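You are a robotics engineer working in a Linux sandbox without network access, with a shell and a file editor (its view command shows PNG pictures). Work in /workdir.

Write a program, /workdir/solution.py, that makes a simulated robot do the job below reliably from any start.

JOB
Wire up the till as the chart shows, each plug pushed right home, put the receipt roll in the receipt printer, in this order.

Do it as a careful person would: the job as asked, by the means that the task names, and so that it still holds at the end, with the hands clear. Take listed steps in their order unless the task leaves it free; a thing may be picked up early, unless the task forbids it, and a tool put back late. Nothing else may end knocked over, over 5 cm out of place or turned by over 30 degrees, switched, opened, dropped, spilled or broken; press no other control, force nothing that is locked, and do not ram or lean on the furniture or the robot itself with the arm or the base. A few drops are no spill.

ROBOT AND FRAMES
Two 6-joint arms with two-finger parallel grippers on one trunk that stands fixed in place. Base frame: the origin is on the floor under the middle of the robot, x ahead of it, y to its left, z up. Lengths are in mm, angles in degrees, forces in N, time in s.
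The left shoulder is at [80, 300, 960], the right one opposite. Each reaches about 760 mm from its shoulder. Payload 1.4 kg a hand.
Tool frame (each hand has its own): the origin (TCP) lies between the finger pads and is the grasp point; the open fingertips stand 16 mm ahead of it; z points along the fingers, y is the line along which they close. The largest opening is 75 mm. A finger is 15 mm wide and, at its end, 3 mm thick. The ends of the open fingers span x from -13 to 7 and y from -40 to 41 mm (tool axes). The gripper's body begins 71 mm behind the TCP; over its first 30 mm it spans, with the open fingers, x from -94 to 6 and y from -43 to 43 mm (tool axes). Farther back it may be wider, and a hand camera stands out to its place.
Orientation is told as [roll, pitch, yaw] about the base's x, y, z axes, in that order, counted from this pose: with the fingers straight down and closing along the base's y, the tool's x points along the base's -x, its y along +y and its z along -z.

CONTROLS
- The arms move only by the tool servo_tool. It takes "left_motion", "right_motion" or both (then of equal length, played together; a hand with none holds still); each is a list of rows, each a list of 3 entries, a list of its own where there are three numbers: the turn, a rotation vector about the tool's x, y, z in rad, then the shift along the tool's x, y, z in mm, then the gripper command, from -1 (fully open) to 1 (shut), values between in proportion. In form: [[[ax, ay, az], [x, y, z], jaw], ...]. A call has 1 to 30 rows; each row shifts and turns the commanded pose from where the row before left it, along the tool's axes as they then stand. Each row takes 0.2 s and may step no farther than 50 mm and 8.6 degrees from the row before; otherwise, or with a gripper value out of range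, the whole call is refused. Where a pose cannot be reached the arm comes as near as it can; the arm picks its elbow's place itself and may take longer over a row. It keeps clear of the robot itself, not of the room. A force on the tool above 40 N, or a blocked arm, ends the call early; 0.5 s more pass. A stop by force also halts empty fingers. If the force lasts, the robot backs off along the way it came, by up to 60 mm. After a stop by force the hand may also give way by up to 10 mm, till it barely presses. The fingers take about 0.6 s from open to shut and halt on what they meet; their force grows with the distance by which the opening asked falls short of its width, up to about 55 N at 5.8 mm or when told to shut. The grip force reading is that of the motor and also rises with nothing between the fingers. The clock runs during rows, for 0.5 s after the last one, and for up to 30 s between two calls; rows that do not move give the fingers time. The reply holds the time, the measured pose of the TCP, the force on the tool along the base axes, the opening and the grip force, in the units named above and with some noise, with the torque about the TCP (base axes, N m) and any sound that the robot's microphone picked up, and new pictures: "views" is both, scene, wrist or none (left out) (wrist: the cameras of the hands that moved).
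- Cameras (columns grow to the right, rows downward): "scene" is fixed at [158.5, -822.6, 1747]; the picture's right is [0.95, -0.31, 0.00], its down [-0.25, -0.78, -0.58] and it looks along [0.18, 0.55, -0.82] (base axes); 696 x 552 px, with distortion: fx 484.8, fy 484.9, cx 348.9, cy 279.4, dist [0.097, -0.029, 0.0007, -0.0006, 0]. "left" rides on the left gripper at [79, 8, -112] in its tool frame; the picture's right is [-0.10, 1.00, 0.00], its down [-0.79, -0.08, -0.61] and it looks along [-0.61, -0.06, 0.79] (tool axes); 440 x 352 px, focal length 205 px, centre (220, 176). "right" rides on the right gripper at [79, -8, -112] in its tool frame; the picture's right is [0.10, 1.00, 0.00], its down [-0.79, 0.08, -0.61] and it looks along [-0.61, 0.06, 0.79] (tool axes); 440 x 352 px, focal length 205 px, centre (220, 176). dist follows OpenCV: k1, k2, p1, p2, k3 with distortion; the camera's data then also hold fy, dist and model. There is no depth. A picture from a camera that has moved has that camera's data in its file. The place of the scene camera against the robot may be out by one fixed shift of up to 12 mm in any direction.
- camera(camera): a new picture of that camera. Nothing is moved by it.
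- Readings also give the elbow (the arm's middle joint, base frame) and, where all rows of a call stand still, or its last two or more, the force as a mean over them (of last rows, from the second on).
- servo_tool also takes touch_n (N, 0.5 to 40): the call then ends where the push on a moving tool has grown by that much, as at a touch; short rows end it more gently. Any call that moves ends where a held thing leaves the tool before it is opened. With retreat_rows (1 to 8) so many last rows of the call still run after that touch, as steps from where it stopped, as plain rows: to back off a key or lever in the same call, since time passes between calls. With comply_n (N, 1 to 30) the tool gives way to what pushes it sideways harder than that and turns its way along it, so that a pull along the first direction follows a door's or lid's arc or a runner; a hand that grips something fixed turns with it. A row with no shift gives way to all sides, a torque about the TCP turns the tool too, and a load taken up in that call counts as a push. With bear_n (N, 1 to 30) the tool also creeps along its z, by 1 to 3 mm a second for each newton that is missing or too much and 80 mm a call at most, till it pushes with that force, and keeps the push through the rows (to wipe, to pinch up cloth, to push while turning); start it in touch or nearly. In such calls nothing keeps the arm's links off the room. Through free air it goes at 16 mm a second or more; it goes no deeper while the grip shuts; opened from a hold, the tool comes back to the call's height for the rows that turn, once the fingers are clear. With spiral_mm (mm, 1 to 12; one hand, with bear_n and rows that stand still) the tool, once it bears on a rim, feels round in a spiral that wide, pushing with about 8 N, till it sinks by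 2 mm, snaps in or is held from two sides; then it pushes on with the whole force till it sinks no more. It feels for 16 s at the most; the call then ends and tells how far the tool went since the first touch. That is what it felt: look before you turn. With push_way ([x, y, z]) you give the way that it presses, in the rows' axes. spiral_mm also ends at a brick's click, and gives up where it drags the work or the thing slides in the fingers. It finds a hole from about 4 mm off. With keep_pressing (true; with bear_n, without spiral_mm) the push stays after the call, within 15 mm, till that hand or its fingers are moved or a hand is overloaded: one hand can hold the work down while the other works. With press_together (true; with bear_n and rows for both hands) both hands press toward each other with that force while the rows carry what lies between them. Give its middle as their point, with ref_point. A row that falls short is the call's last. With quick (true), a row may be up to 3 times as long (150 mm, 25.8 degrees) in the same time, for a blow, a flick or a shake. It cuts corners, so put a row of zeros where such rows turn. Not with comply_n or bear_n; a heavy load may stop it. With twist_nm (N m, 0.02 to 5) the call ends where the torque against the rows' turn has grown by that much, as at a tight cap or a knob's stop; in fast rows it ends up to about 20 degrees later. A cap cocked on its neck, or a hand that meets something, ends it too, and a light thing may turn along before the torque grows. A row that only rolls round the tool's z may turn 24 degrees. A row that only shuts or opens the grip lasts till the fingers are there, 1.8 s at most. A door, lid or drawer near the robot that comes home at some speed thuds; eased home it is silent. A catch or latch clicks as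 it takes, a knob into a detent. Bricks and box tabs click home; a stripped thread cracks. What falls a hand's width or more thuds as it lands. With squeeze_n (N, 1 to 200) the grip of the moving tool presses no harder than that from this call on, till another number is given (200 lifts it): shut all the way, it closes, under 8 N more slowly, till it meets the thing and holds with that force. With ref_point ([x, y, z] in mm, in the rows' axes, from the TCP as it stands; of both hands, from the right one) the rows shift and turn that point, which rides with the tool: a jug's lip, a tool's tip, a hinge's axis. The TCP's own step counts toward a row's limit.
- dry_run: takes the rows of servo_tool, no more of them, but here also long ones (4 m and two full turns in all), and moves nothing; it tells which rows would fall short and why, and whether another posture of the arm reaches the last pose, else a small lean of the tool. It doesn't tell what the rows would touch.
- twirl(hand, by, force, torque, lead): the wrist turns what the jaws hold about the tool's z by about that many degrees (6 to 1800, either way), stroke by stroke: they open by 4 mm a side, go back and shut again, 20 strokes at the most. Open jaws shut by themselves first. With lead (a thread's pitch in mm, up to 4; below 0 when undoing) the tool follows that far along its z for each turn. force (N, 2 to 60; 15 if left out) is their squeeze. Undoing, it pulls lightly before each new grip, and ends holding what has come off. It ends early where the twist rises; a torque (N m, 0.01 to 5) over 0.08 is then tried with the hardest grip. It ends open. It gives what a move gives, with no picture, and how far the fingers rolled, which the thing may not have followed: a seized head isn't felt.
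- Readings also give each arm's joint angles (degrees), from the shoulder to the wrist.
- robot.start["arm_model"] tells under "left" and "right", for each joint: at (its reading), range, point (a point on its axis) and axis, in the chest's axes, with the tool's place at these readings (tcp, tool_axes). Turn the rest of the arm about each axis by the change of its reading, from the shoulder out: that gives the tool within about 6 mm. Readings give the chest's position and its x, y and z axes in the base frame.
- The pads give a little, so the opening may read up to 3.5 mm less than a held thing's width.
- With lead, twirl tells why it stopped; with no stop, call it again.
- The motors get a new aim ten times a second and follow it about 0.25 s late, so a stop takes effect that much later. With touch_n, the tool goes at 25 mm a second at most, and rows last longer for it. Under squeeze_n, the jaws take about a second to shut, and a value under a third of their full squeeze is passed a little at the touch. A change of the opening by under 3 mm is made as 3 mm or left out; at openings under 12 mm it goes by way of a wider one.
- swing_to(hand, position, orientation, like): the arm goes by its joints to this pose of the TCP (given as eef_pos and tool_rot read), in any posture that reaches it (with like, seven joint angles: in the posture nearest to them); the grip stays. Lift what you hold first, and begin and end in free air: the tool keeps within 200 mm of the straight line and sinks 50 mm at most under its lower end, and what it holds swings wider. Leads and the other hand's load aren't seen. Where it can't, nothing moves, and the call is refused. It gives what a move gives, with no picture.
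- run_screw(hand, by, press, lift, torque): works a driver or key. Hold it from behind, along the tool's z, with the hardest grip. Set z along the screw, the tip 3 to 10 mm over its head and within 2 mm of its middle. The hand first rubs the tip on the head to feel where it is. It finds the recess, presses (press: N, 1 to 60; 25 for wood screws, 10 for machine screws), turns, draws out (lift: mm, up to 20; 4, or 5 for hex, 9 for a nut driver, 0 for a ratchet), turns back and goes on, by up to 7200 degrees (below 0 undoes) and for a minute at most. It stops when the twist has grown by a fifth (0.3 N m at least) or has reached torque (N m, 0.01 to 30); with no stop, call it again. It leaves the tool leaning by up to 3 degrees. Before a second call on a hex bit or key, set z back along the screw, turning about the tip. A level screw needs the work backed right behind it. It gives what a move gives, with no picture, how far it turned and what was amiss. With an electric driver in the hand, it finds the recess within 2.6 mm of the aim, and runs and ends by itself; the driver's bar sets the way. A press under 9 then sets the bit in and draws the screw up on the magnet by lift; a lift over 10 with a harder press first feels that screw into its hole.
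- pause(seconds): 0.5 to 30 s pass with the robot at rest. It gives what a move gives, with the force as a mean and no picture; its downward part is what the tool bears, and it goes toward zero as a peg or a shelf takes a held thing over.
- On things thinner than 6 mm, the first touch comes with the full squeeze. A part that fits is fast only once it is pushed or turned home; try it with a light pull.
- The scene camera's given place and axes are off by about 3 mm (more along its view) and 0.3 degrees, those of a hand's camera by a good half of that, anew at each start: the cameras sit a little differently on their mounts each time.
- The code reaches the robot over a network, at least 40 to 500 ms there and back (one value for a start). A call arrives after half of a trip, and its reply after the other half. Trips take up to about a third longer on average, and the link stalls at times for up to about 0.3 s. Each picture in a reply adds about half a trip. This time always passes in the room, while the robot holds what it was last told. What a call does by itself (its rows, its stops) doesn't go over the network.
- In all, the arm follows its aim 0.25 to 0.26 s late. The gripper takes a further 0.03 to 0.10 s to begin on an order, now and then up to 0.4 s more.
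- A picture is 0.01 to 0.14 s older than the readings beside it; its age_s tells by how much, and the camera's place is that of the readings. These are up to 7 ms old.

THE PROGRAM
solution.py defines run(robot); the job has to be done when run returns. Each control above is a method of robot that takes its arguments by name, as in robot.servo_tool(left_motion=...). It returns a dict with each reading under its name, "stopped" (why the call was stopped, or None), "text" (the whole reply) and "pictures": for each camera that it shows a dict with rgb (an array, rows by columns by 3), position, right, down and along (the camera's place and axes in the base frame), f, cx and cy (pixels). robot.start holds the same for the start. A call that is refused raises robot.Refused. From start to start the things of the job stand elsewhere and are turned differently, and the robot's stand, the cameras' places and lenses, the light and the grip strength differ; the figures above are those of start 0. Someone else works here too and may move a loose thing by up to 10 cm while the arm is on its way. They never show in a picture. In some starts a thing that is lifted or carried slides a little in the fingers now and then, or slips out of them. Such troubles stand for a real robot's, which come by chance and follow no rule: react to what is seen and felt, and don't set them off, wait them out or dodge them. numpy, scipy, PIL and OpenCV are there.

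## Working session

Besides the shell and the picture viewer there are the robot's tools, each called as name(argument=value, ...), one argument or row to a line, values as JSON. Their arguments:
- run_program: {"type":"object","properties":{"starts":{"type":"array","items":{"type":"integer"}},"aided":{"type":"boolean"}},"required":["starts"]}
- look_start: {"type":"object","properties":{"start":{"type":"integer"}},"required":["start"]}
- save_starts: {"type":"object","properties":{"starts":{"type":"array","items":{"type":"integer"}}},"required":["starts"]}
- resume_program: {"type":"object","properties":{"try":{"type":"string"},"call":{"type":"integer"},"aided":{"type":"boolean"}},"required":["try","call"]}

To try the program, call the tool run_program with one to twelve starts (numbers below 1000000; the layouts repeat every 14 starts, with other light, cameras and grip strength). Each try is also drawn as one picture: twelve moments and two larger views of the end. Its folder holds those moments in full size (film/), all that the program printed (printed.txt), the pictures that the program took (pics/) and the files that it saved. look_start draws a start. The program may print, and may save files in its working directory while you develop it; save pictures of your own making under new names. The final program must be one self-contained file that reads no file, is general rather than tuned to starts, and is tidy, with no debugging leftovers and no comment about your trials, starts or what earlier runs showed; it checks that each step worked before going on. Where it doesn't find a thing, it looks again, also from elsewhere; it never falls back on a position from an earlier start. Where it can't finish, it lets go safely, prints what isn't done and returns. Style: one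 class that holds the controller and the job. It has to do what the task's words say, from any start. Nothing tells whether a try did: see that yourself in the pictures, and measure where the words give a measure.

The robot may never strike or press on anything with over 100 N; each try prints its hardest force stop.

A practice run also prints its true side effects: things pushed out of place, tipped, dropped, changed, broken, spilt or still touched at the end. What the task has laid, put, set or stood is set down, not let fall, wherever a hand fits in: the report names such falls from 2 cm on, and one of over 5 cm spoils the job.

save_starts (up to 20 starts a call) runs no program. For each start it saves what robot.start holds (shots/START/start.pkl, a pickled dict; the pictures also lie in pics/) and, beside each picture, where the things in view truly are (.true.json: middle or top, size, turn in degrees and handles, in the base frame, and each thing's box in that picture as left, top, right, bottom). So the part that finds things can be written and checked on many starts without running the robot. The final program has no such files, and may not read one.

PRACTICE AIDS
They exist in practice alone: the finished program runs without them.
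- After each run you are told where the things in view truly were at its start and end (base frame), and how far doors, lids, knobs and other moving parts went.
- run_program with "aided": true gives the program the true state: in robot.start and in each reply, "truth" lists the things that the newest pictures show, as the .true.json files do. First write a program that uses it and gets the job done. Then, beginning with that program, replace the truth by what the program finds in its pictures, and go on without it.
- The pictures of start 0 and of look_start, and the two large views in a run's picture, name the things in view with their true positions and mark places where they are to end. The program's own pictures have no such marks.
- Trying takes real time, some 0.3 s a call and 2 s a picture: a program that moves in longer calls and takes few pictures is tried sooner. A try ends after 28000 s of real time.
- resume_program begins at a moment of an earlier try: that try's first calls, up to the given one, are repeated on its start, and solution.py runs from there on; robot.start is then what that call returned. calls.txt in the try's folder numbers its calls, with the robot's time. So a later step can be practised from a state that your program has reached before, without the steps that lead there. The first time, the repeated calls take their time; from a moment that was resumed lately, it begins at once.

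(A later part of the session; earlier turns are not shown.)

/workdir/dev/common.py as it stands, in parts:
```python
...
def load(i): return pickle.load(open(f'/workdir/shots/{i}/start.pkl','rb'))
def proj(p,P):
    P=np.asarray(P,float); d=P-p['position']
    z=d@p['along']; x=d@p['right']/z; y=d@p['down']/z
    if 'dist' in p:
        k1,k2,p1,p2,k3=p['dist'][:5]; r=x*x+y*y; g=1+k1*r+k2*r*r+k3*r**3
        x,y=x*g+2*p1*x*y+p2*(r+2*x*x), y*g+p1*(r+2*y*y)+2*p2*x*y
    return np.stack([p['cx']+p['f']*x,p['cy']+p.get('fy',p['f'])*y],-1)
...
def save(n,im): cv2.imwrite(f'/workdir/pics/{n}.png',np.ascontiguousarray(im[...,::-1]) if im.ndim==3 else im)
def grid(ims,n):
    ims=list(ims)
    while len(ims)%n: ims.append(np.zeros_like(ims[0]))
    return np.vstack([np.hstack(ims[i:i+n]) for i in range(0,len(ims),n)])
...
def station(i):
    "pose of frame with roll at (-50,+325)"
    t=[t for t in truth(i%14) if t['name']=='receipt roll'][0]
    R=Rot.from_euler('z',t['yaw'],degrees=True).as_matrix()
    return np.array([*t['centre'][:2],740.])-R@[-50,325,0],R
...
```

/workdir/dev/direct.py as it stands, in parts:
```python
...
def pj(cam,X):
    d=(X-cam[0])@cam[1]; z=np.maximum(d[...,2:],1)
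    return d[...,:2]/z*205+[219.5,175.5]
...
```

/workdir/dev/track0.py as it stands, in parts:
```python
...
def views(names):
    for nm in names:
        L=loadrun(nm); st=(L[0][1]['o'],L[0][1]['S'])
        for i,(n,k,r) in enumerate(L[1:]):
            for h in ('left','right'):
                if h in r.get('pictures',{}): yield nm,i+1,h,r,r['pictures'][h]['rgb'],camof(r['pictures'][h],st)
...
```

View /workdir/pics/z.png

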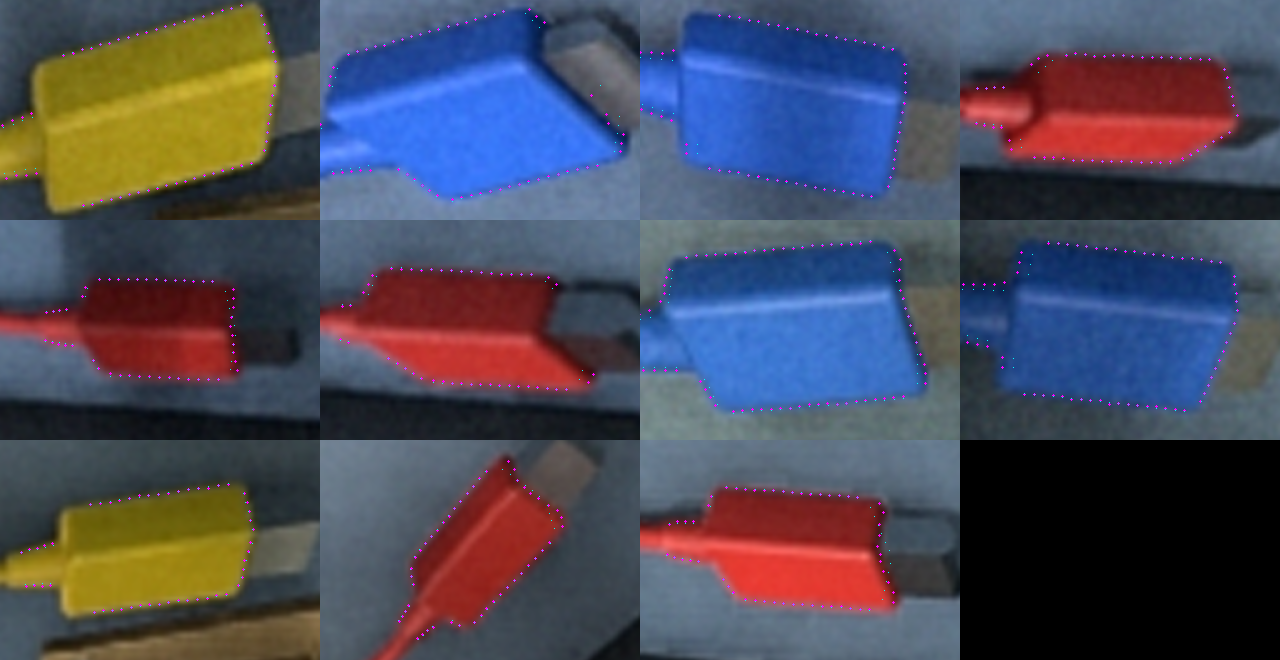

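```bash
cd /workdir/dev; df -h /workdir | tail -1; cat > boxes.py <<'EOF'
from direct import *
B=[(0,110,200,270,0,58),(0,160,72,188,0,75),(90,160,72,188,0,100),(12,85,84,176,16,75),(0,330,-240,40,0,80),(0,135,-235,35,80,146),(0,125,-342,-268,0,68),(0,90,-458,-372,0,72),(0,90,-455,-375,72,160),(-82,-10,290,360,0,5)]
def draw(im,f,s):
    for b in B:
        C=np.array([(x,y,z) for x in b[:2] for y in b[2:4] for z in b[4:]],float)
        for i in range(8):
            for j in(1,2,4):
                if i&j==0:
                    u=f(np.linspace(C[i],C[i|j],8)); 
                    if np.abs(u).max()<3000: cv2.polylines(im,[((u+.5)*s*16-8).astype(np.int32)],False,(255,0,255),1,cv2.LINE_AA,4)
V={v[:3]:v for v in views(['004_start2','004_start4','004_start8'])}
D={d[:3]:d for d in pickle.load(open('D.pkl','rb'))}
import sys
ims=[]
for key in [('004_start8',9,'left'),('004_start8',15,'left'),('004_start8',30,'right'),('004_start8',37,'right')]:
    cam=D[key][4]; im=cv2.resize(np.clip(V[key][4]*2.0,0,255).astype(np.uint8),None,fx=2,fy=2,interpolation=cv2.INTER_CUBIC)
    draw(im,lambda X:pj(cam,X+[0,0,-4.5]),2); ims.append(im[::-1,::-1][100:560])
for i,(u,v) in ((11,(170,210)),(5,(200,170))):
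    p=load(i)['pictures']['scene']; o,S=station(i); im=cv2.resize(np.clip(p['rgb']*1.6,0,255).astype(np.uint8),None,fx=2.4,fy=2.4,interpolation=cv2.INTER_CUBIC)
    draw(im,lambda X:proj(p,o+(X+[-4.2,0,0])@S.T),2.4); ims.append(im[int(v*2.4):int(v*2.4)+460,int(u*2.4):int(u*2.4)+880])
save('z',grid(ims,2))
EOF
python3 boxes.py
```

```text
/dev/vda        252G  1.6G   80G   2% /
```

View /workdir/pics/z.png

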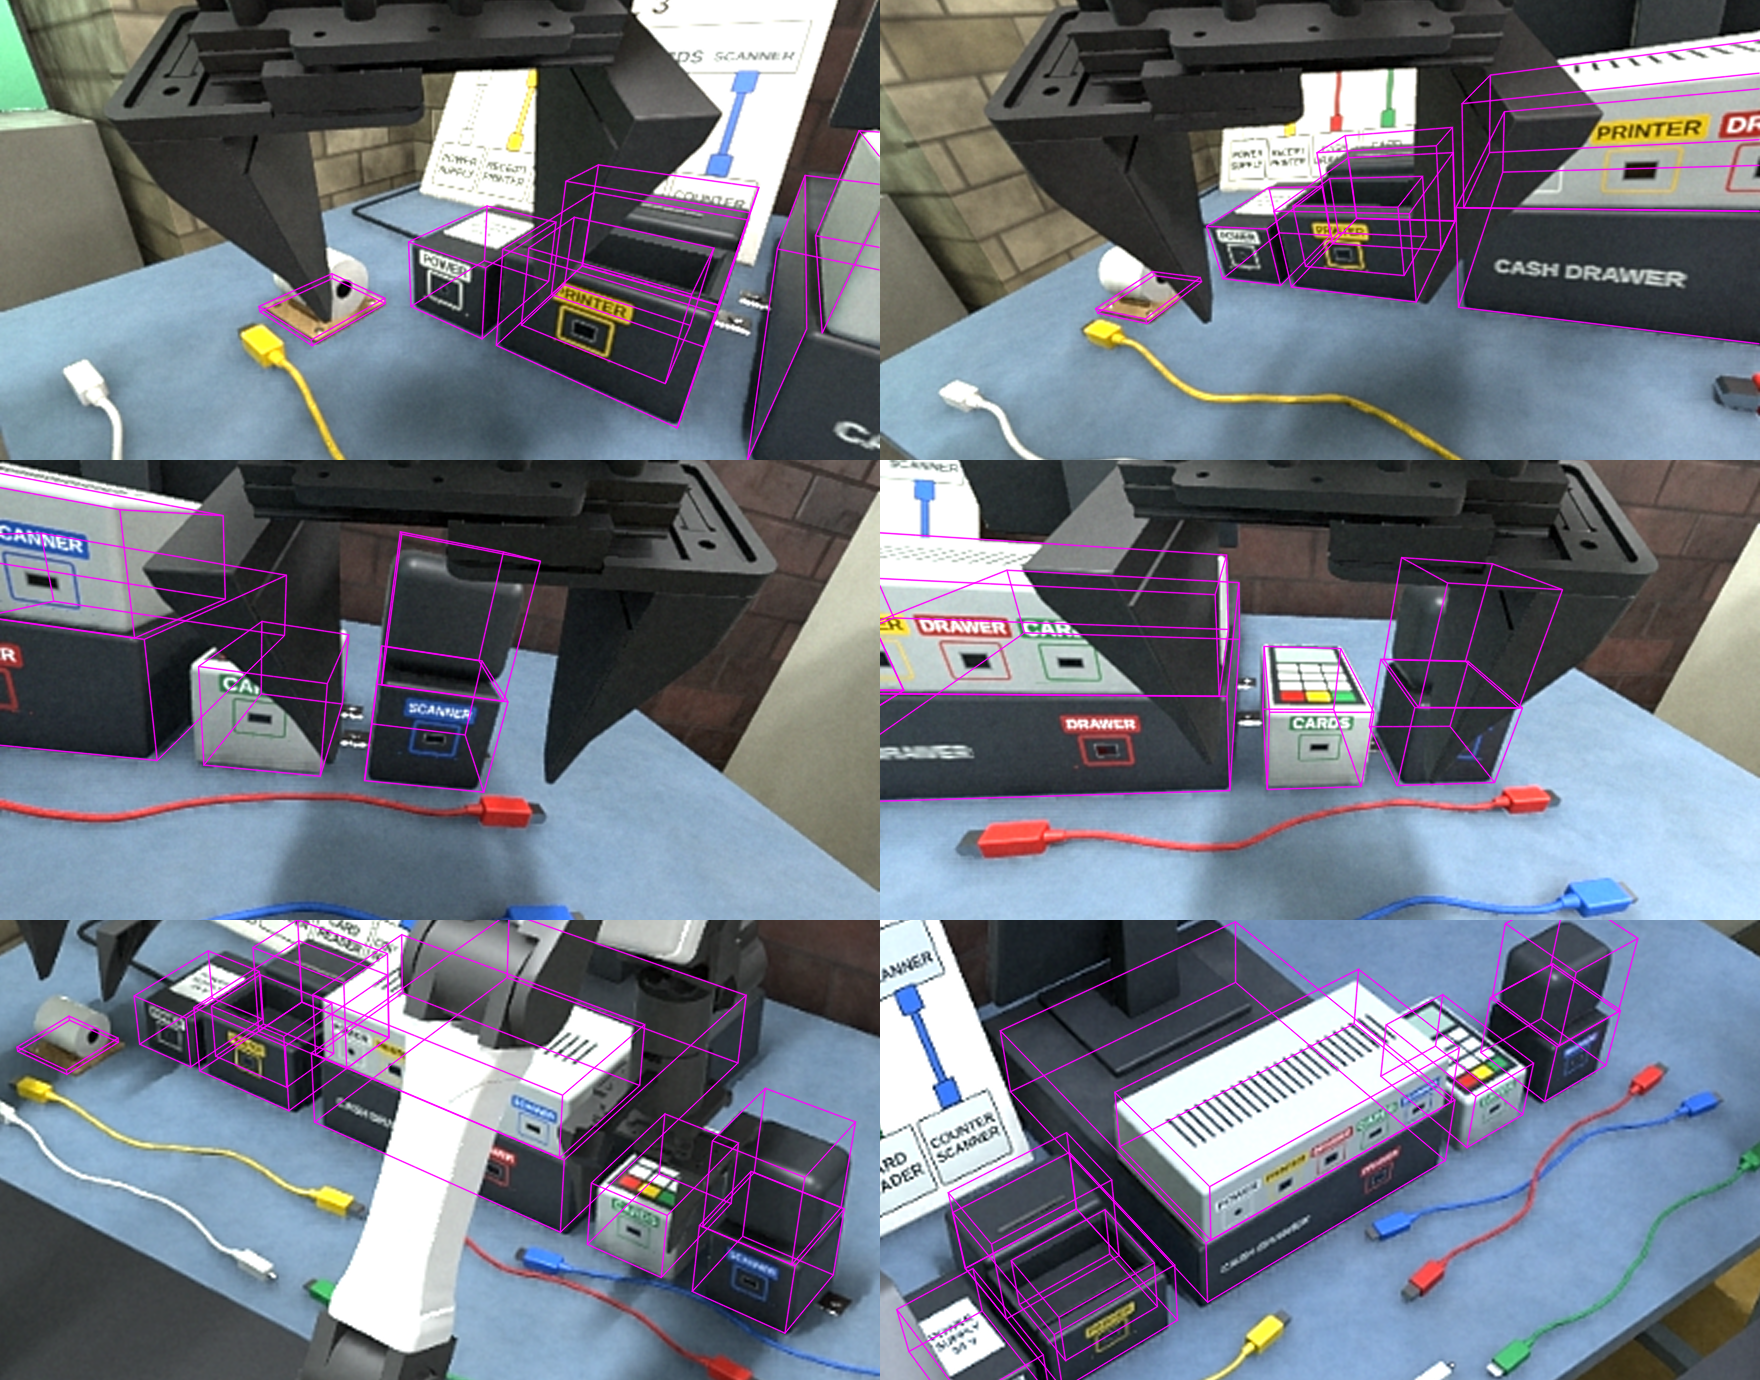

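```bash
cd /workdir; ls -la . dev; cat dev/common.py; cat dev/kin.py
```

```text
.:
total 36
drwxr-xr-x  7 agent agent 4096 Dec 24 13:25 .
drwxr-xr-x 22 root  root  4096 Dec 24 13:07 ..
drwxr-xr-x  2 agent agent 4096 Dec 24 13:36 dev
drwxr-xr-x  2 agent agent 4096 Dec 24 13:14 pics
drwxr-xr-x  9 agent agent 4096 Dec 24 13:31 runs
drwxr-xr-x 16 agent agent 4096 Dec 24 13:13 shots
-rw-r--r--  1 agent agent 3332 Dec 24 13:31 solution.py
drwxr-xr-x  3 agent agent 4096 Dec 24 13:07 start0

dev:
total 476
drwxr-xr-x 2 agent agent   4096 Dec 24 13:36 .
drwxr-xr-x 7 agent agent   4096 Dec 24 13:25 ..
-rw-r--r-- 1 agent agent 259719 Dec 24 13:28 D.pkl
-rw-r--r-- 1 agent agent    516 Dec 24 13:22 avg.py
-rw-r--r-- 1 agent agent 148740 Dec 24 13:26 ba.pkl
-rw-r--r-- 1 agent agent   1730 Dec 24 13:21 ba0.py
-rw-r--r-- 1 agent agent   2422 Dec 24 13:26 ba1.py
-rw-r--r-- 1 agent agent   1755 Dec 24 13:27 base.py
-rw-r--r-- 1 agent agent   1444 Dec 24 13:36 boxes.py
-rw-r--r-- 1 agent agent   2234 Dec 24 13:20 common.py
-rw-r--r-- 1 agent agent   6905 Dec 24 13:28 direct.py
-rw-r--r-- 1 agent agent   1084 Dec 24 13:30 ff.py
-rw-r--r-- 1 agent agent    714 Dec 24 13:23 gm.py
-rw-r--r-- 1 agent agent   2688 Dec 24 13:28 kfit.py
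-rw-r--r-- 1 agent agent   1792 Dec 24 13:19 kin.py
-rw-r--r-- 1 agent agent   4576 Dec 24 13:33 plug0.py
-rw-r--r-- 1 agent agent   1816 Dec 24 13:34 plug1.py
-rw-r--r-- 1 agent agent   3893 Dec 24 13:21 track0.py
import cv2, numpy as np, pickle, json
from scipy.spatial.transform import Rotation as Rot
def load(i): return pickle.load(open(f'/workdir/shots/{i}/start.pkl','rb'))
def proj(p,P):
    P=np.asarray(P,float); d=P-p['position']
    z=d@p['along']; x=d@p['right']/z; y=d@p['down']/z
    if 'dist' in p:
        k1,k2,p1,p2,k3=p['dist'][:5]; r=x*x+y*y; g=1+k1*r+k2*r*r+k3*r**3
        x,y=x*g+2*p1*x*y+p2*(r+2*x*x), y*g+p1*(r+2*y*y)+2*p2*x*y
    return np.stack([p['cx']+p['f']*x,p['cy']+p.get('fy',p['f'])*y],-1)
def ortho(p,z,xr=(200,900),yr=(-750,700),s=1.0):
    X,Y=np.meshgrid(np.arange(xr[1],xr[0],-s),np.arange(yr[1],yr[0],-s),indexing='ij')
    uv=proj(p,np.stack([X,Y,np.full_like(X,z)],-1).astype(float)).astype(np.float32)
    return cv2.remap(p['rgb'],uv[...,0],uv[...,1],cv2.INTER_CUBIC)
def save(n,im): cv2.imwrite(f'/workdir/pics/{n}.png',np.ascontiguousarray(im[...,::-1]) if im.ndim==3 else im)
def grid(ims,n):
    ims=list(ims)
    while len(ims)%n: ims.append(np.zeros_like(ims[0]))
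    return np.vstack([np.hstack(ims[i:i+n]) for i in range(0,len(ims),n)])
def truth(i):
    T={}
    for c in ['scene','left','right']:
        for t in json.load(open(f'/workdir/shots/{i}/pics/000_{c}.true.json'))['things']: T[(t['name'],tuple(t['centre']))]=t
    return list(T.values())
def station(i):
    "pose of frame with roll at (-50,+325)"
    t=[t for t in truth(i%14) if t['name']=='receipt roll'][0]
    R=Rot.from_euler('z',t['yaw'],degrees=True).as_matrix()
    return np.array([*t['centre'][:2],740.])-R@[-50,325,0],R
def sortho(p,st,z,xr=(-300,450),yr=(-650,500),s=1.0):
    X,Y=np.meshgrid(np.arange(xr[1],xr[0],-s),np.arange(yr[1],yr[0],-s),indexing='ij')
    uv=proj(p,np.stack([X,Y,np.full_like(X,z)],-1).astype(float)@st[1].T+st[0]).astype(np.float32)
    return cv2.remap(p['rgb'],uv[...,0],uv[...,1],cv2.INTER_CUBIC)
def face(p,st,x=0,yr=(-430,290),zr=(-10,150),s=0.5):
    Z,Y=np.meshgrid(np.arange(zr[1],zr[0],-s),np.arange(yr[1],yr[0],-s),indexing='ij')
    uv=proj(p,np.stack([np.full_like(Y,x),Y,Z],-1).astype(float)@st[1].T+st[0]).astype(np.float32)
    return cv2.remap(p['rgb'],uv[...,0],uv[...,1],cv2.INTER_CUBIC)
def loadrun(name):
    return pickle.load(open(f'/workdir/runs/{name}/log.pkl','rb'))
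import numpy as np
from scipy.spatial.transform import Rotation as Rot
R0=np.diag([-1.,1.,-1.])
def rpy(r,p,y): return Rot.from_euler('xyz',[r,p,y],degrees=True).as_matrix()@R0
def expm(w):
    t=np.sqrt(w@w)
    K=np.array([[0,-w[2],w[1]],[w[2],0,-w[0]],[-w[1],w[0],0]])
    if t<1e-9: return np.eye(3)+K
    return np.eye(3)+np.sin(t)/t*K+(1-np.cos(t))/t/t*K@K
def logm(R): return Rot.from_matrix(R).as_rotvec()
J6=[0,1,3,4,5,6]
class Kin:
    def __init__(s,start,h):
        m=start['arm_model'][h]
        s.at=np.radians(m['at'])[J6]; s.rng=np.radians(m['range'])[J6]
        s.pt=np.array(m['point'])[J6]+[0,0,960]; s.ax=np.array(m['axis'])[J6]; s.ax/=np.linalg.norm(s.ax,axis=1)[:,None]
        s.p=np.array(m['tcp'])+[0,0,960]; s.R=Rot.from_matrix(np.array(m['tool_axes']).T).as_matrix()
    def fk(s,q,jac=False):
        R=np.eye(3); t=np.zeros(3); A=[];P=[]
        for a,c,d in zip(s.ax,s.pt,q-s.at):
            A.append(R@a); P.append(R@c+t)
            E=expm(a*d); t=t+R@(c-E@c); R=R@E
        p=R@s.p+t; R=R@s.R
        if not jac: return p,R
        A=np.array(A);P=np.array(P)
        return p,R,np.vstack([np.cross(A,p-P).T,A.T]),A,P
    def ik(s,p,R,q):
        q=q.copy()
        for i in range(50):
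            p0,Ra,J,_,_=s.fk(q,True)
            e=np.r_[p-p0,150*logm(R@Ra.T)]; J=J.copy(); J[3:]*=150
            if np.abs(e).max()<1e-3: break
            d=np.linalg.solve(J.T@J+25*np.eye(6),J.T@e); d*=min(1,0.4/np.abs(d).max())
            q=np.clip(q+d,s.rng[:,0],s.rng[:,1])
        return q,np.linalg.norm(e)
def joints(r,h): return np.radians(r[h+'_joint angles'])[J6]
def pose(r,h): return np.array(r[h+'_eef_pos']),rpy(*r[h+'_tool_rot'])
def apply_rows(c,rows):
    p,R=c
    for w,t,j in rows: p=p+R@np.array(t); R=R@expm(np.array(w,float))
    return p,R
```

```bash
cd /workdir; cat dev/direct.py; cat dev/plug0.py; cat dev/base.py
```

```text
from track0 import camof,pj,views,solve,peak
from common import *; from kin import *
from scipy.special import ndtr
np.set_printoptions(precision=2,suppress=True,linewidth=200)
COL=dict(white=(225,225,220),yellow=(225,185,25),red=(185,40,40),green=(35,130,60),blue=(38,88,195))
LIGHT=(170,175,175); DARK=(42,43,47)
HOLE=dict(white=(6.2,6.2),yellow=(12.8,8.8),red=(12.8,8.8),green=(13,5.4),blue=(13,5.4))
SOCK=[('white',0,-0.4,97,LIGHT),('yellow',0,-50.2,97,LIGHT),('red',0,-100,97,LIGHT),('green',0,-149.8,97,LIGHT),('blue',0,-199.6,97,LIGHT),
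('white',0,235,23.9,DARK),('yellow',0,130,33.9,DARK),('red',0,-160,33.9,DARK),('green',0,-305,33.9,LIGHT),('blue',0,-415,33.9,DARK)]
P=np.array([s[1:4] for s in SOCK],float)
G=dict(fw=29.6,fh=22.5,lw=1.25,Lw=45.75,Lh=11.95,Lz=20.5,Tw=41.,Th=7.,ink=0.3,rim=0.75)
lin=lambda c:(np.array(c,float)/255)**2.2
def mark(k,Y,Z,sy,sz,G=G):
    c,_,_,_,base=SOCK[k]
    rect=lambda w,h,z=0:(ndtr((Y+w/2)/sy)-ndtr((Y-w/2)/sy))*(ndtr((Z-z+h/2)/sz)-ndtr((Z-z-h/2)/sz))
    b,col=lin(base),lin(COL[c]); ink=lin((25,25,25) if c in('white','yellow') else (230,230,230))
    w,h=HOLE[c]
    if c=='white': w,h=0.886*w,0.886*h
    layers=[(rect(G['fw']+G['lw'],G['fh']+G['lw'])-rect(G['fw']-G['lw'],G['fh']-G['lw'])+rect(G['Lw'],G['Lh'],G['Lz']),col-b),
        (rect(G['Tw'],G['Th'],G['Lz']),G['ink']*(ink-col)),(rect(w+2*G['rim'],h+2*G['rim']),lin((105,105,105))-b),(rect(w,h),lin((22,22,22))-lin((105,105,105)))]
    return np.maximum(b+sum(a[...,None]*d for a,d in layers),1e-4)**(1/2.2)
CAMS={'left':(np.array([79,7.8,-113.]),Rot.from_matrix(np.array([[-0.0973,0.9953,0],[-0.787,-0.077,-0.612],[-0.609,-0.0595,0.791]]).T).as_matrix()),
'right':(np.array([79,-7.8,-113.]),Rot.from_matrix(np.array([[0.0973,0.9953,0],[-0.787,0.077,-0.612],[-0.609,0.0595,0.791]]).T).as_matrix())}
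FINGER=np.array([(9,0,10),(-1,0,17),(-17,0,1),(-45,0,-40),(-58,0,-70),(14,0,-70),(9,3,10),(-1,3,17),(14,22,-70),(14,22,-55),(-58,22,-70)],float)
def gmask(h,width):
    m=np.zeros((352,440),np.uint8)
    for s in (1,-1):
        uv=pj(CAMS[h],(FINGER+[0,width/2,0])*[1,s,1]); cv2.fillConvexPoly(m,cv2.convexHull(uv.round().astype(np.int32)),1)
    m[236:,:]=1
    return cv2.dilate(m,np.ones((9,9),np.uint8))>0
V_,U_=np.mgrid[:352,:440]
RAYS=np.stack([(U_-219.5)/205,(V_-175.5)/205,np.ones(U_.shape)],-1)
def pj(cam,X):
    d=(X-cam[0])@cam[1]; z=np.maximum(d[...,2:],1)
    return d[...,:2]/z*205+[219.5,175.5]
def hit(cam,rays,X0):
    d=rays@cam[1].T; t=(X0[0]-cam[0][0])/np.maximum(d[...,0],1e-6); return cam[0]+d*t[...,None]-X0,d,t
def footprint(cam,X0):
    J=np.array([pj(cam,X0+e)-pj(cam,X0) for e in np.eye(3)[1:]]).T
    return np.linalg.norm(np.linalg.inv(J),axis=1)
def coarse(img,free,cam,m,P=P):
    out={}
    for k in range(10):
        if ((P[k]-cam[0])@cam[1])[2]<50: continue
        s=footprint(cam,P[k])
        if s.max()>3.5: continue
        Z,Y=np.meshgrid(np.arange(28+m,-16-m,-1.),np.arange(24+m,-25-m,-1.),indexing='ij')
        uv=pj(cam,P[k]+np.stack([0*Y,Y,Z],-1)).astype(np.float32)
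        ok=cv2.remap(free.astype(np.float32),uv[...,0],uv[...,1],cv2.INTER_NEAREST)
        if ok.mean()<0.2: continue
        im=cv2.GaussianBlur(cv2.remap(img,uv[...,0],uv[...,1],cv2.INTER_LINEAR).astype(np.float32),(0,0),1.2)
        T=cv2.GaussianBlur(mark(k,Y[m:-m,m:-m],Z[m:-m,m:-m],*(0.7*s)).astype(np.float32),(0,0),1.2)
        S=cv2.matchTemplate(im,T,cv2.TM_CCOEFF_NORMED); S[cv2.matchTemplate(ok,np.ones(T.shape[:2],np.float32),cv2.TM_CCORR)<0.85*T[...,0].size]=0
        r=peak(S)
        if r is not None and r[2]>0.72: out[k]=(pj(cam,P[k]+[0,m-r[1],m-r[0]]),r[2])
    return out
def terms(img,free,cam,k,blur,P=P,G=G,extra=False):
    if ((P[k]-cam[0])@cam[1])[2]<50: return None
    s=footprint(cam,P[k])
    if s.max()>3: return None
    uv=pj(cam,P[k]+np.array([(0,y,z) for y in(-25,25) for z in(-15,29)])); a=np.maximum(uv.min(0).astype(int),0); b=uv.max(0).astype(int)+2
    if (b<=a).any(): return None
    w=np.s_[a[1]:b[1],a[0]:b[0]]
    X,d,t=hit(cam,RAYS[w],P[k]); Y,Z=X[...,1],X[...,2]
    sel=(((abs(Y)<19)&(Z>-14.5)&(Z<15))|((abs(Y)<24.5)&(Z>=12)&(Z<28.5)))
    full=1850/abs(s[0]*s[1]); sel&=free[w]
    if sel.sum()<0.25*full: return None
    X,d,t,I=X[sel],d[sel],t[sel],img[w][sel]; Y,Z=X[:,1],X[:,2]; s=s*blur
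    M=mark(k,Y,Z,*s,G); My=(mark(k,Y+.05,Z,*s,G)-M)/.05; Mz=(mark(k,Y,Z+.05,*s,G)-M)/.05
    text=(abs(Y)<G['Tw']/2+.5)&(abs(Z-G['Lz'])<G['Th']/2+1); w0=np.where(text,0.05,1.); W=w0
    for it in range(3):
        fit=np.empty_like(M); gain=np.empty(3)
        for c in range(3):
            B=np.stack([M[:,c],np.ones(len(M)),M[:,c]*Y/25,M[:,c]*Z/25],1); Bw=B*W[:,None]
            g=np.linalg.solve(Bw.T@B+np.diag([0,.002,0,0])*len(B)+1e-9*np.eye(4),Bw.T@I[:,c]); fit[:,c]=B@g; gain[c]=g[0]
        r=I-fit; e=np.linalg.norm(r,axis=1); sc=max(2.5*np.median(e[~text]) if (~text).any() else 99,6); W=w0/(1+(e/sc)**2)**2
    var=np.sum(W[:,None]*(I-np.average(I,0,W))**2); q=1-np.sum(W[:,None]*r**2)/var
    if extra: return r,W,q,gain
    if q<0.45 or gain.min()<=0: return None
    # motion of the hit point with the camera's shift and turn
    Pr=np.zeros((len(d),2,3)); Pr[:,0,1]=Pr[:,1,2]=1; Pr[:,0,0]=-d[:,1]/d[:,0]; Pr[:,1,0]=-d[:,2]/d[:,0]
    D=d*t[:,None]; Jp=np.concatenate([Pr,np.cross(D[:,None,:],Pr)*np.pi/180],2)
    J=(My*gain)[:,:,None]*Jp[:,None,0]+(Mz*gain)[:,:,None]*Jp[:,None,1]
    J=J.reshape(-1,6); Ww=np.repeat(W,3)/(sc*sc*4)
    return (J*Ww[:,None]).T@J,(J*Ww[:,None]).T@r.ravel(),q
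def refine(img,free,cam0,cam,sig=(8,4),P=P,G=G,stages=(2,1.2,0.7,0.7,0.7)):
    Wp=np.diag([sig[0]**-2]*3+[sig[1]**-2]*3); img=img.astype(np.float32)
    for blur in stages:
        im=img if blur<=0.7 else cv2.GaussianBlur(img,(0,0),np.sqrt(blur**2-.49))
        T={k:t for k in range(10) if (t:=terms(im,free,cam,k,blur,P,G)) is not None}
        if not T: return cam,None,{}
        H=sum(t[0] for t in T.values()); g=sum(t[1] for t in T.values())
        v=np.r_[cam[0]-cam0[0],np.degrees(logm(cam[1]@cam0[1].T))]
        d=np.linalg.solve(H+Wp,g-Wp@v); cam=(cam[0]+d[:3],expm(np.radians(d[3:]))@cam[1])
    return cam,H,T
def track(img,h,width,cam0):
    free=~gmask(h,width); cam=cam0
    import track0; track0.pj=pj
    for m,px in ((24,2),(8,1)):
        o=coarse(img,free,cam,m)
        if not o: return cam,None,{}
        cam=solve(cam0,P[list(o)],np.array([v[0] for v in o.values()]),px=px,sig=(6,3))
    return refine(img,free,cam0,cam)
if __name__=='__main__':
    D=[]
    for nm,i,h,r,img,c0 in views(['004_start2','004_start4','004_start8']):
        c,H,T=track(img,h,r[h+'_width'],c0)
        if H is None: print(nm,i,'none'); continue
        D.append((nm,i,h,c0,c,H,T))
        if nm.endswith('2') and i%2: print(i,h,(c[0]-c0[0]).round(1),np.degrees(logm(c[1]@c0[1].T)).round(1),np.sqrt(np.diag(np.linalg.inv(H))).round(2),{k:round(float(t[2]),2) for k,t in T.items()})
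    pickle.dump(D,open('D.pkl','wb'))
from direct import *
SIZE=dict(white=(13,13,10),yellow=(16,14,13),red=(16,14,13),green=(17,11,9),blue=(17,11,9))
TINT=dict(white=(1,0,-0.65),yellow=(0.3,0.7,-1),red=(1,-0.9,-0.1),green=(-0.6,1,-0.5),blue=(-1,-0.6,1))
CORN=np.array([(x,y,z) for x in(-1,1) for y in(-1,1) for z in(-1,1)],float)
def outline(cam,pose,c,L=30,rr=1.2):
    w,h,_=SIZE[c]; C=CORN*(np.array([L,w,h])/2-rr)
    W=lambda X:pose[0]+X@pose[1].T
    uv=pj(cam,W(C)); idx=cv2.convexHull(uv.astype(np.float32),returnPoints=False).ravel(); mid=uv.mean(0)
    X=[];N=[];Rr=[]
    for a,b in zip(idx,np.roll(idx,-1)):
        d=uv[b]-uv[a]; l=np.linalg.norm(d)
        if l<2: continue
        n=np.array([d[1],-d[0]])/l; n*=np.sign(n@(uv[a]-mid))
        for t in (np.arange(int(l/2)+1)+.5)/(int(l/2)+1): X.append(C[a]+t*(C[b]-C[a])); N.append(n); Rr.append(rr)
    X,N,Rr=map(np.array,(X,N,Rr))
    sc=205/((pose[0]-cam[0])@cam[1])[2]
    ax=np.array([(-L/2-t,0,0) for t in np.arange(0,12.1,1.5)]); au=pj(cam,W(ax)); rad=np.linspace(4.1,3.0,len(ax))
    u=pj(cam,W(X))+N*rr*sc
    keep=(np.linalg.norm(u[:,None]-au,axis=2)>rad*sc+1.5).all(1); X,N,Rr=X[keep],N[keep],Rr[keep]
    d=au[-1]-au[0]; n=np.array([d[1],-d[0]])/np.linalg.norm(d); hull=uv[idx].astype(np.float32)
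    for a,p,r in zip(ax[1:-1],au[1:-1],rad[1:-1]):
        for s in(1,-1):
            if cv2.pointPolygonTest(hull,tuple(p+s*n*r*sc),True)<-2-rr*sc: X=np.vstack([X,a]); N=np.vstack([N,s*n]); Rr=np.r_[Rr,r]
    return X,N,Rr
def edges(sig,free,cam,pose,c,reach,**k):
    X,N,Rr=outline(cam,pose,c,**k); Wp=pose[0]+X@pose[1].T; z=((Wp-cam[0])@cam[1])[:,2]
    u=pj(cam,Wp)+N*(Rr*205/z)[:,None]; t=np.arange(-reach-2.5,reach+2.51,0.5)
    g=(u[:,None]+t[:,None]*N[:,None]).astype(np.float32); S=cv2.remap(sig,g[...,0],g[...,1],cv2.INTER_LINEAR)
    ok=cv2.remap(free.astype(np.float32),g[...,0],g[...,1],cv2.INTER_NEAREST).min(1)>0
    ins,out=S[:,:-8],S[:,8:]; G=S[:,2:-6]-S[:,6:-2]
    score=G*np.clip(1-np.maximum(out,0)/np.maximum(ins,1),0,1); i=score[:,1:-1].argmax(1)+1; r=np.arange(len(i))
    for _ in range(2): i=np.clip(i+np.stack([G[r,i-1],G[r,i],G[r,i+1]],1).argmax(1)-1,1,G.shape[1]-2)
    a,b,d=G[r,i-1],G[r,i],G[r,i+1]; off=t[4:-4][i]+0.5*np.clip(0.5*(a-d)/np.minimum(a-2*b+d,-1e-6),-1,1)
    ok&=(score[r,i]>max(4,0.3*np.percentile(score.max(1),70)))
    return X[ok],N[ok],Rr[ok],(u+N*off[:,None])[ok],ok.mean()
def fit(img,free,cam,pose0,c,sig6,reaches=(5,3,2,1.5),**k):
    sig=cv2.GaussianBlur(img.astype(np.float32)@np.float32(TINT[c]),(0,0),0.6); v=np.zeros(6)
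    P=lambda v:(pose0[0]+pose0[1]@v[:3],pose0[1]@expm(np.radians(v[3:])))
    for reach in reaches:
        X,N,Rr,U,frac=edges(sig,free,cam,P(v),c,reach,**k)
        if len(X)<10: return None
        def res(v):
            p=P(v); Wp=p[0]+X@p[1].T; z=((Wp-cam[0])@cam[1])[:,2]
            return ((U-pj(cam,Wp))*N).sum(1)-Rr*205/z
        for _ in range(4):
            r=res(v); J=np.stack([(res(v+e*.01)-r)/.01 for e in np.eye(6)],1); w=1/(1+(r/(0.3*reach))**2)/0.8**2
            H=(J*w[:,None]).T@J+np.diag(np.array(sig6,float)**-2.); v=v-np.linalg.solve(H,(J*w[:,None]).T@r+v/np.array(sig6)**2)
    return P(v),v,res(v),frac,H,U,(X,N)
if __name__=='__main__':
  names=['004_start2','004_start4','004_start8']; V={v[:3]:v for v in views(names)}
  D=[d for d in pickle.load(open('D.pkl','rb')) if sum(t[2]>0.75 for t in d[6].values())>=3]
  A=[];B=[];RR={}
  for nm,i,h,c0,cam,H,T in D:
    sd=np.sqrt(np.diag(np.linalg.inv(H)))
    if sd[4]>0.25: continue
    img=V[nm,i,h][4]; free=~gmask(h,V[nm,i,h][3][h+'_width']); n=int(nm.split('start')[1]); o,S=station(n)
    for t in truth(n):
        if 'plug' not in t['name']: continue
        c=t['name'].split()[0]; R=Rot.from_euler('z',t['yaw']+90,degrees=True).as_matrix()
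        p=np.array(t['centre'])-o-R[:,0]*(SIZE[c][2]-12)/2; p[2]=SIZE[c][1]/2
        p0=p+[8,0,-7]; u=pj(cam,p0)
        if not(25<u[0]<415 and 25<u[1]<230) or np.linalg.norm(p0-cam[0])>260: continue
        f=fit(img,free,cam,(p0,R),c,[8,8,8,.01,.01,2])
        if f is None or f[3]<0.6 or np.abs(f[2]).mean()>.5: continue
        d=f[0][0]-cam[0]; d/=np.linalg.norm(d); M=np.eye(3)-np.outer(d,d)*0.9
        A.append(M); B.append(M@(f[0][0]-p)); RR.setdefault(c,[]).append((f[0][0]-p,d,np.linalg.norm(f[0][0]-cam[0]),np.abs(f[2]).mean(),f[1][5]))
  x=np.linalg.lstsq(np.vstack(A),np.concatenate(B),rcond=None)[0]; print(len(A),x,np.std([b-a@x for a,b in zip(A,B)],0))
  for c,l in RR.items(): print(c,len(l),'depth %',np.array([100*(e-x)@d/r for e,d,r,_,_ in l]).round(1),np.mean([a[3] for a in l]),np.std([a[4] for a in l]))
import numpy as np, pickle, time, os, cv2
from scipy.spatial.transform import Rotation as Rot
R0=np.diag([-1.,1.,-1.])
def rpy(r,p,y): return Rot.from_euler('xyz',[r,p,y],degrees=True).as_matrix()@R0
def torpy(R): return Rot.from_matrix(R@R0).as_euler('xyz',degrees=True)
class X:
    def __init__(s,robot):
        s.robot=robot; s.r=robot.start; s.log=[]; s.jaw={'left':-1,'right':-1}
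        s.cmd={h:s.pose(h) for h in ('left','right')}
    def pose(s,h): return np.array(s.r[h+'_eef_pos']),rpy(*s.r[h+'_tool_rot'])
    def call(s,name,**k):
        r=getattr(s.robot,name)(**k); s.log.append((name,k,r))
        if 'left_eef_pos' in r: s.r=r
        return r
    def rows(s,a,b,jaw,step=30,turn=7):
        (p0,Ra),(p1,Rb)=a,b
        w=Rot.from_matrix(Ra.T@Rb).as_rotvec()
        n=int(max(1,np.ceil(np.linalg.norm(p1-p0)/step),np.ceil(np.degrees(np.linalg.norm(w))/turn)))
        out=[]
        for i in range(n):
            Ri=Ra@Rot.from_rotvec(w*i/n).as_matrix()
            out.append([(w/n).tolist(),(Ri.T@(p1-p0)/n).tolist(),jaw])
        return out
    def go(s,h,p,R,frm='meas',still=0,step=30,**k):
        p=np.array(p,float)
        rows=s.rows(s.pose(h) if frm=='meas' else s.cmd[h],(p,R),s.jaw[h],step)+[[[0,0,0],[0,0,0],s.jaw[h]]]*still
        r=s.call('servo_tool',**{h+'_motion':rows},**k); s.cmd[h]=(p,R); s.show(h,p,R); return r
    def show(s,h,p=None,R=None):
        q,Q=s.pose(h); r=s.r
        e='' if p is None else f'err {np.round(q-p,1)} {np.round(np.degrees(Rot.from_matrix(Q@R.T).as_rotvec()),1)}'
        print(file=open("dbg.txt","a"),*(len(s.log),r['time'],h,q,r[h+'_tool_rot'],e,'F',r[h+'_force'],'w',r[h+'_width'],r[h+'_finger_force'],r["stopped"]))
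    def dump(s,n='log.pkl'): pickle.dump(s.log,open(n,'wb'))
```

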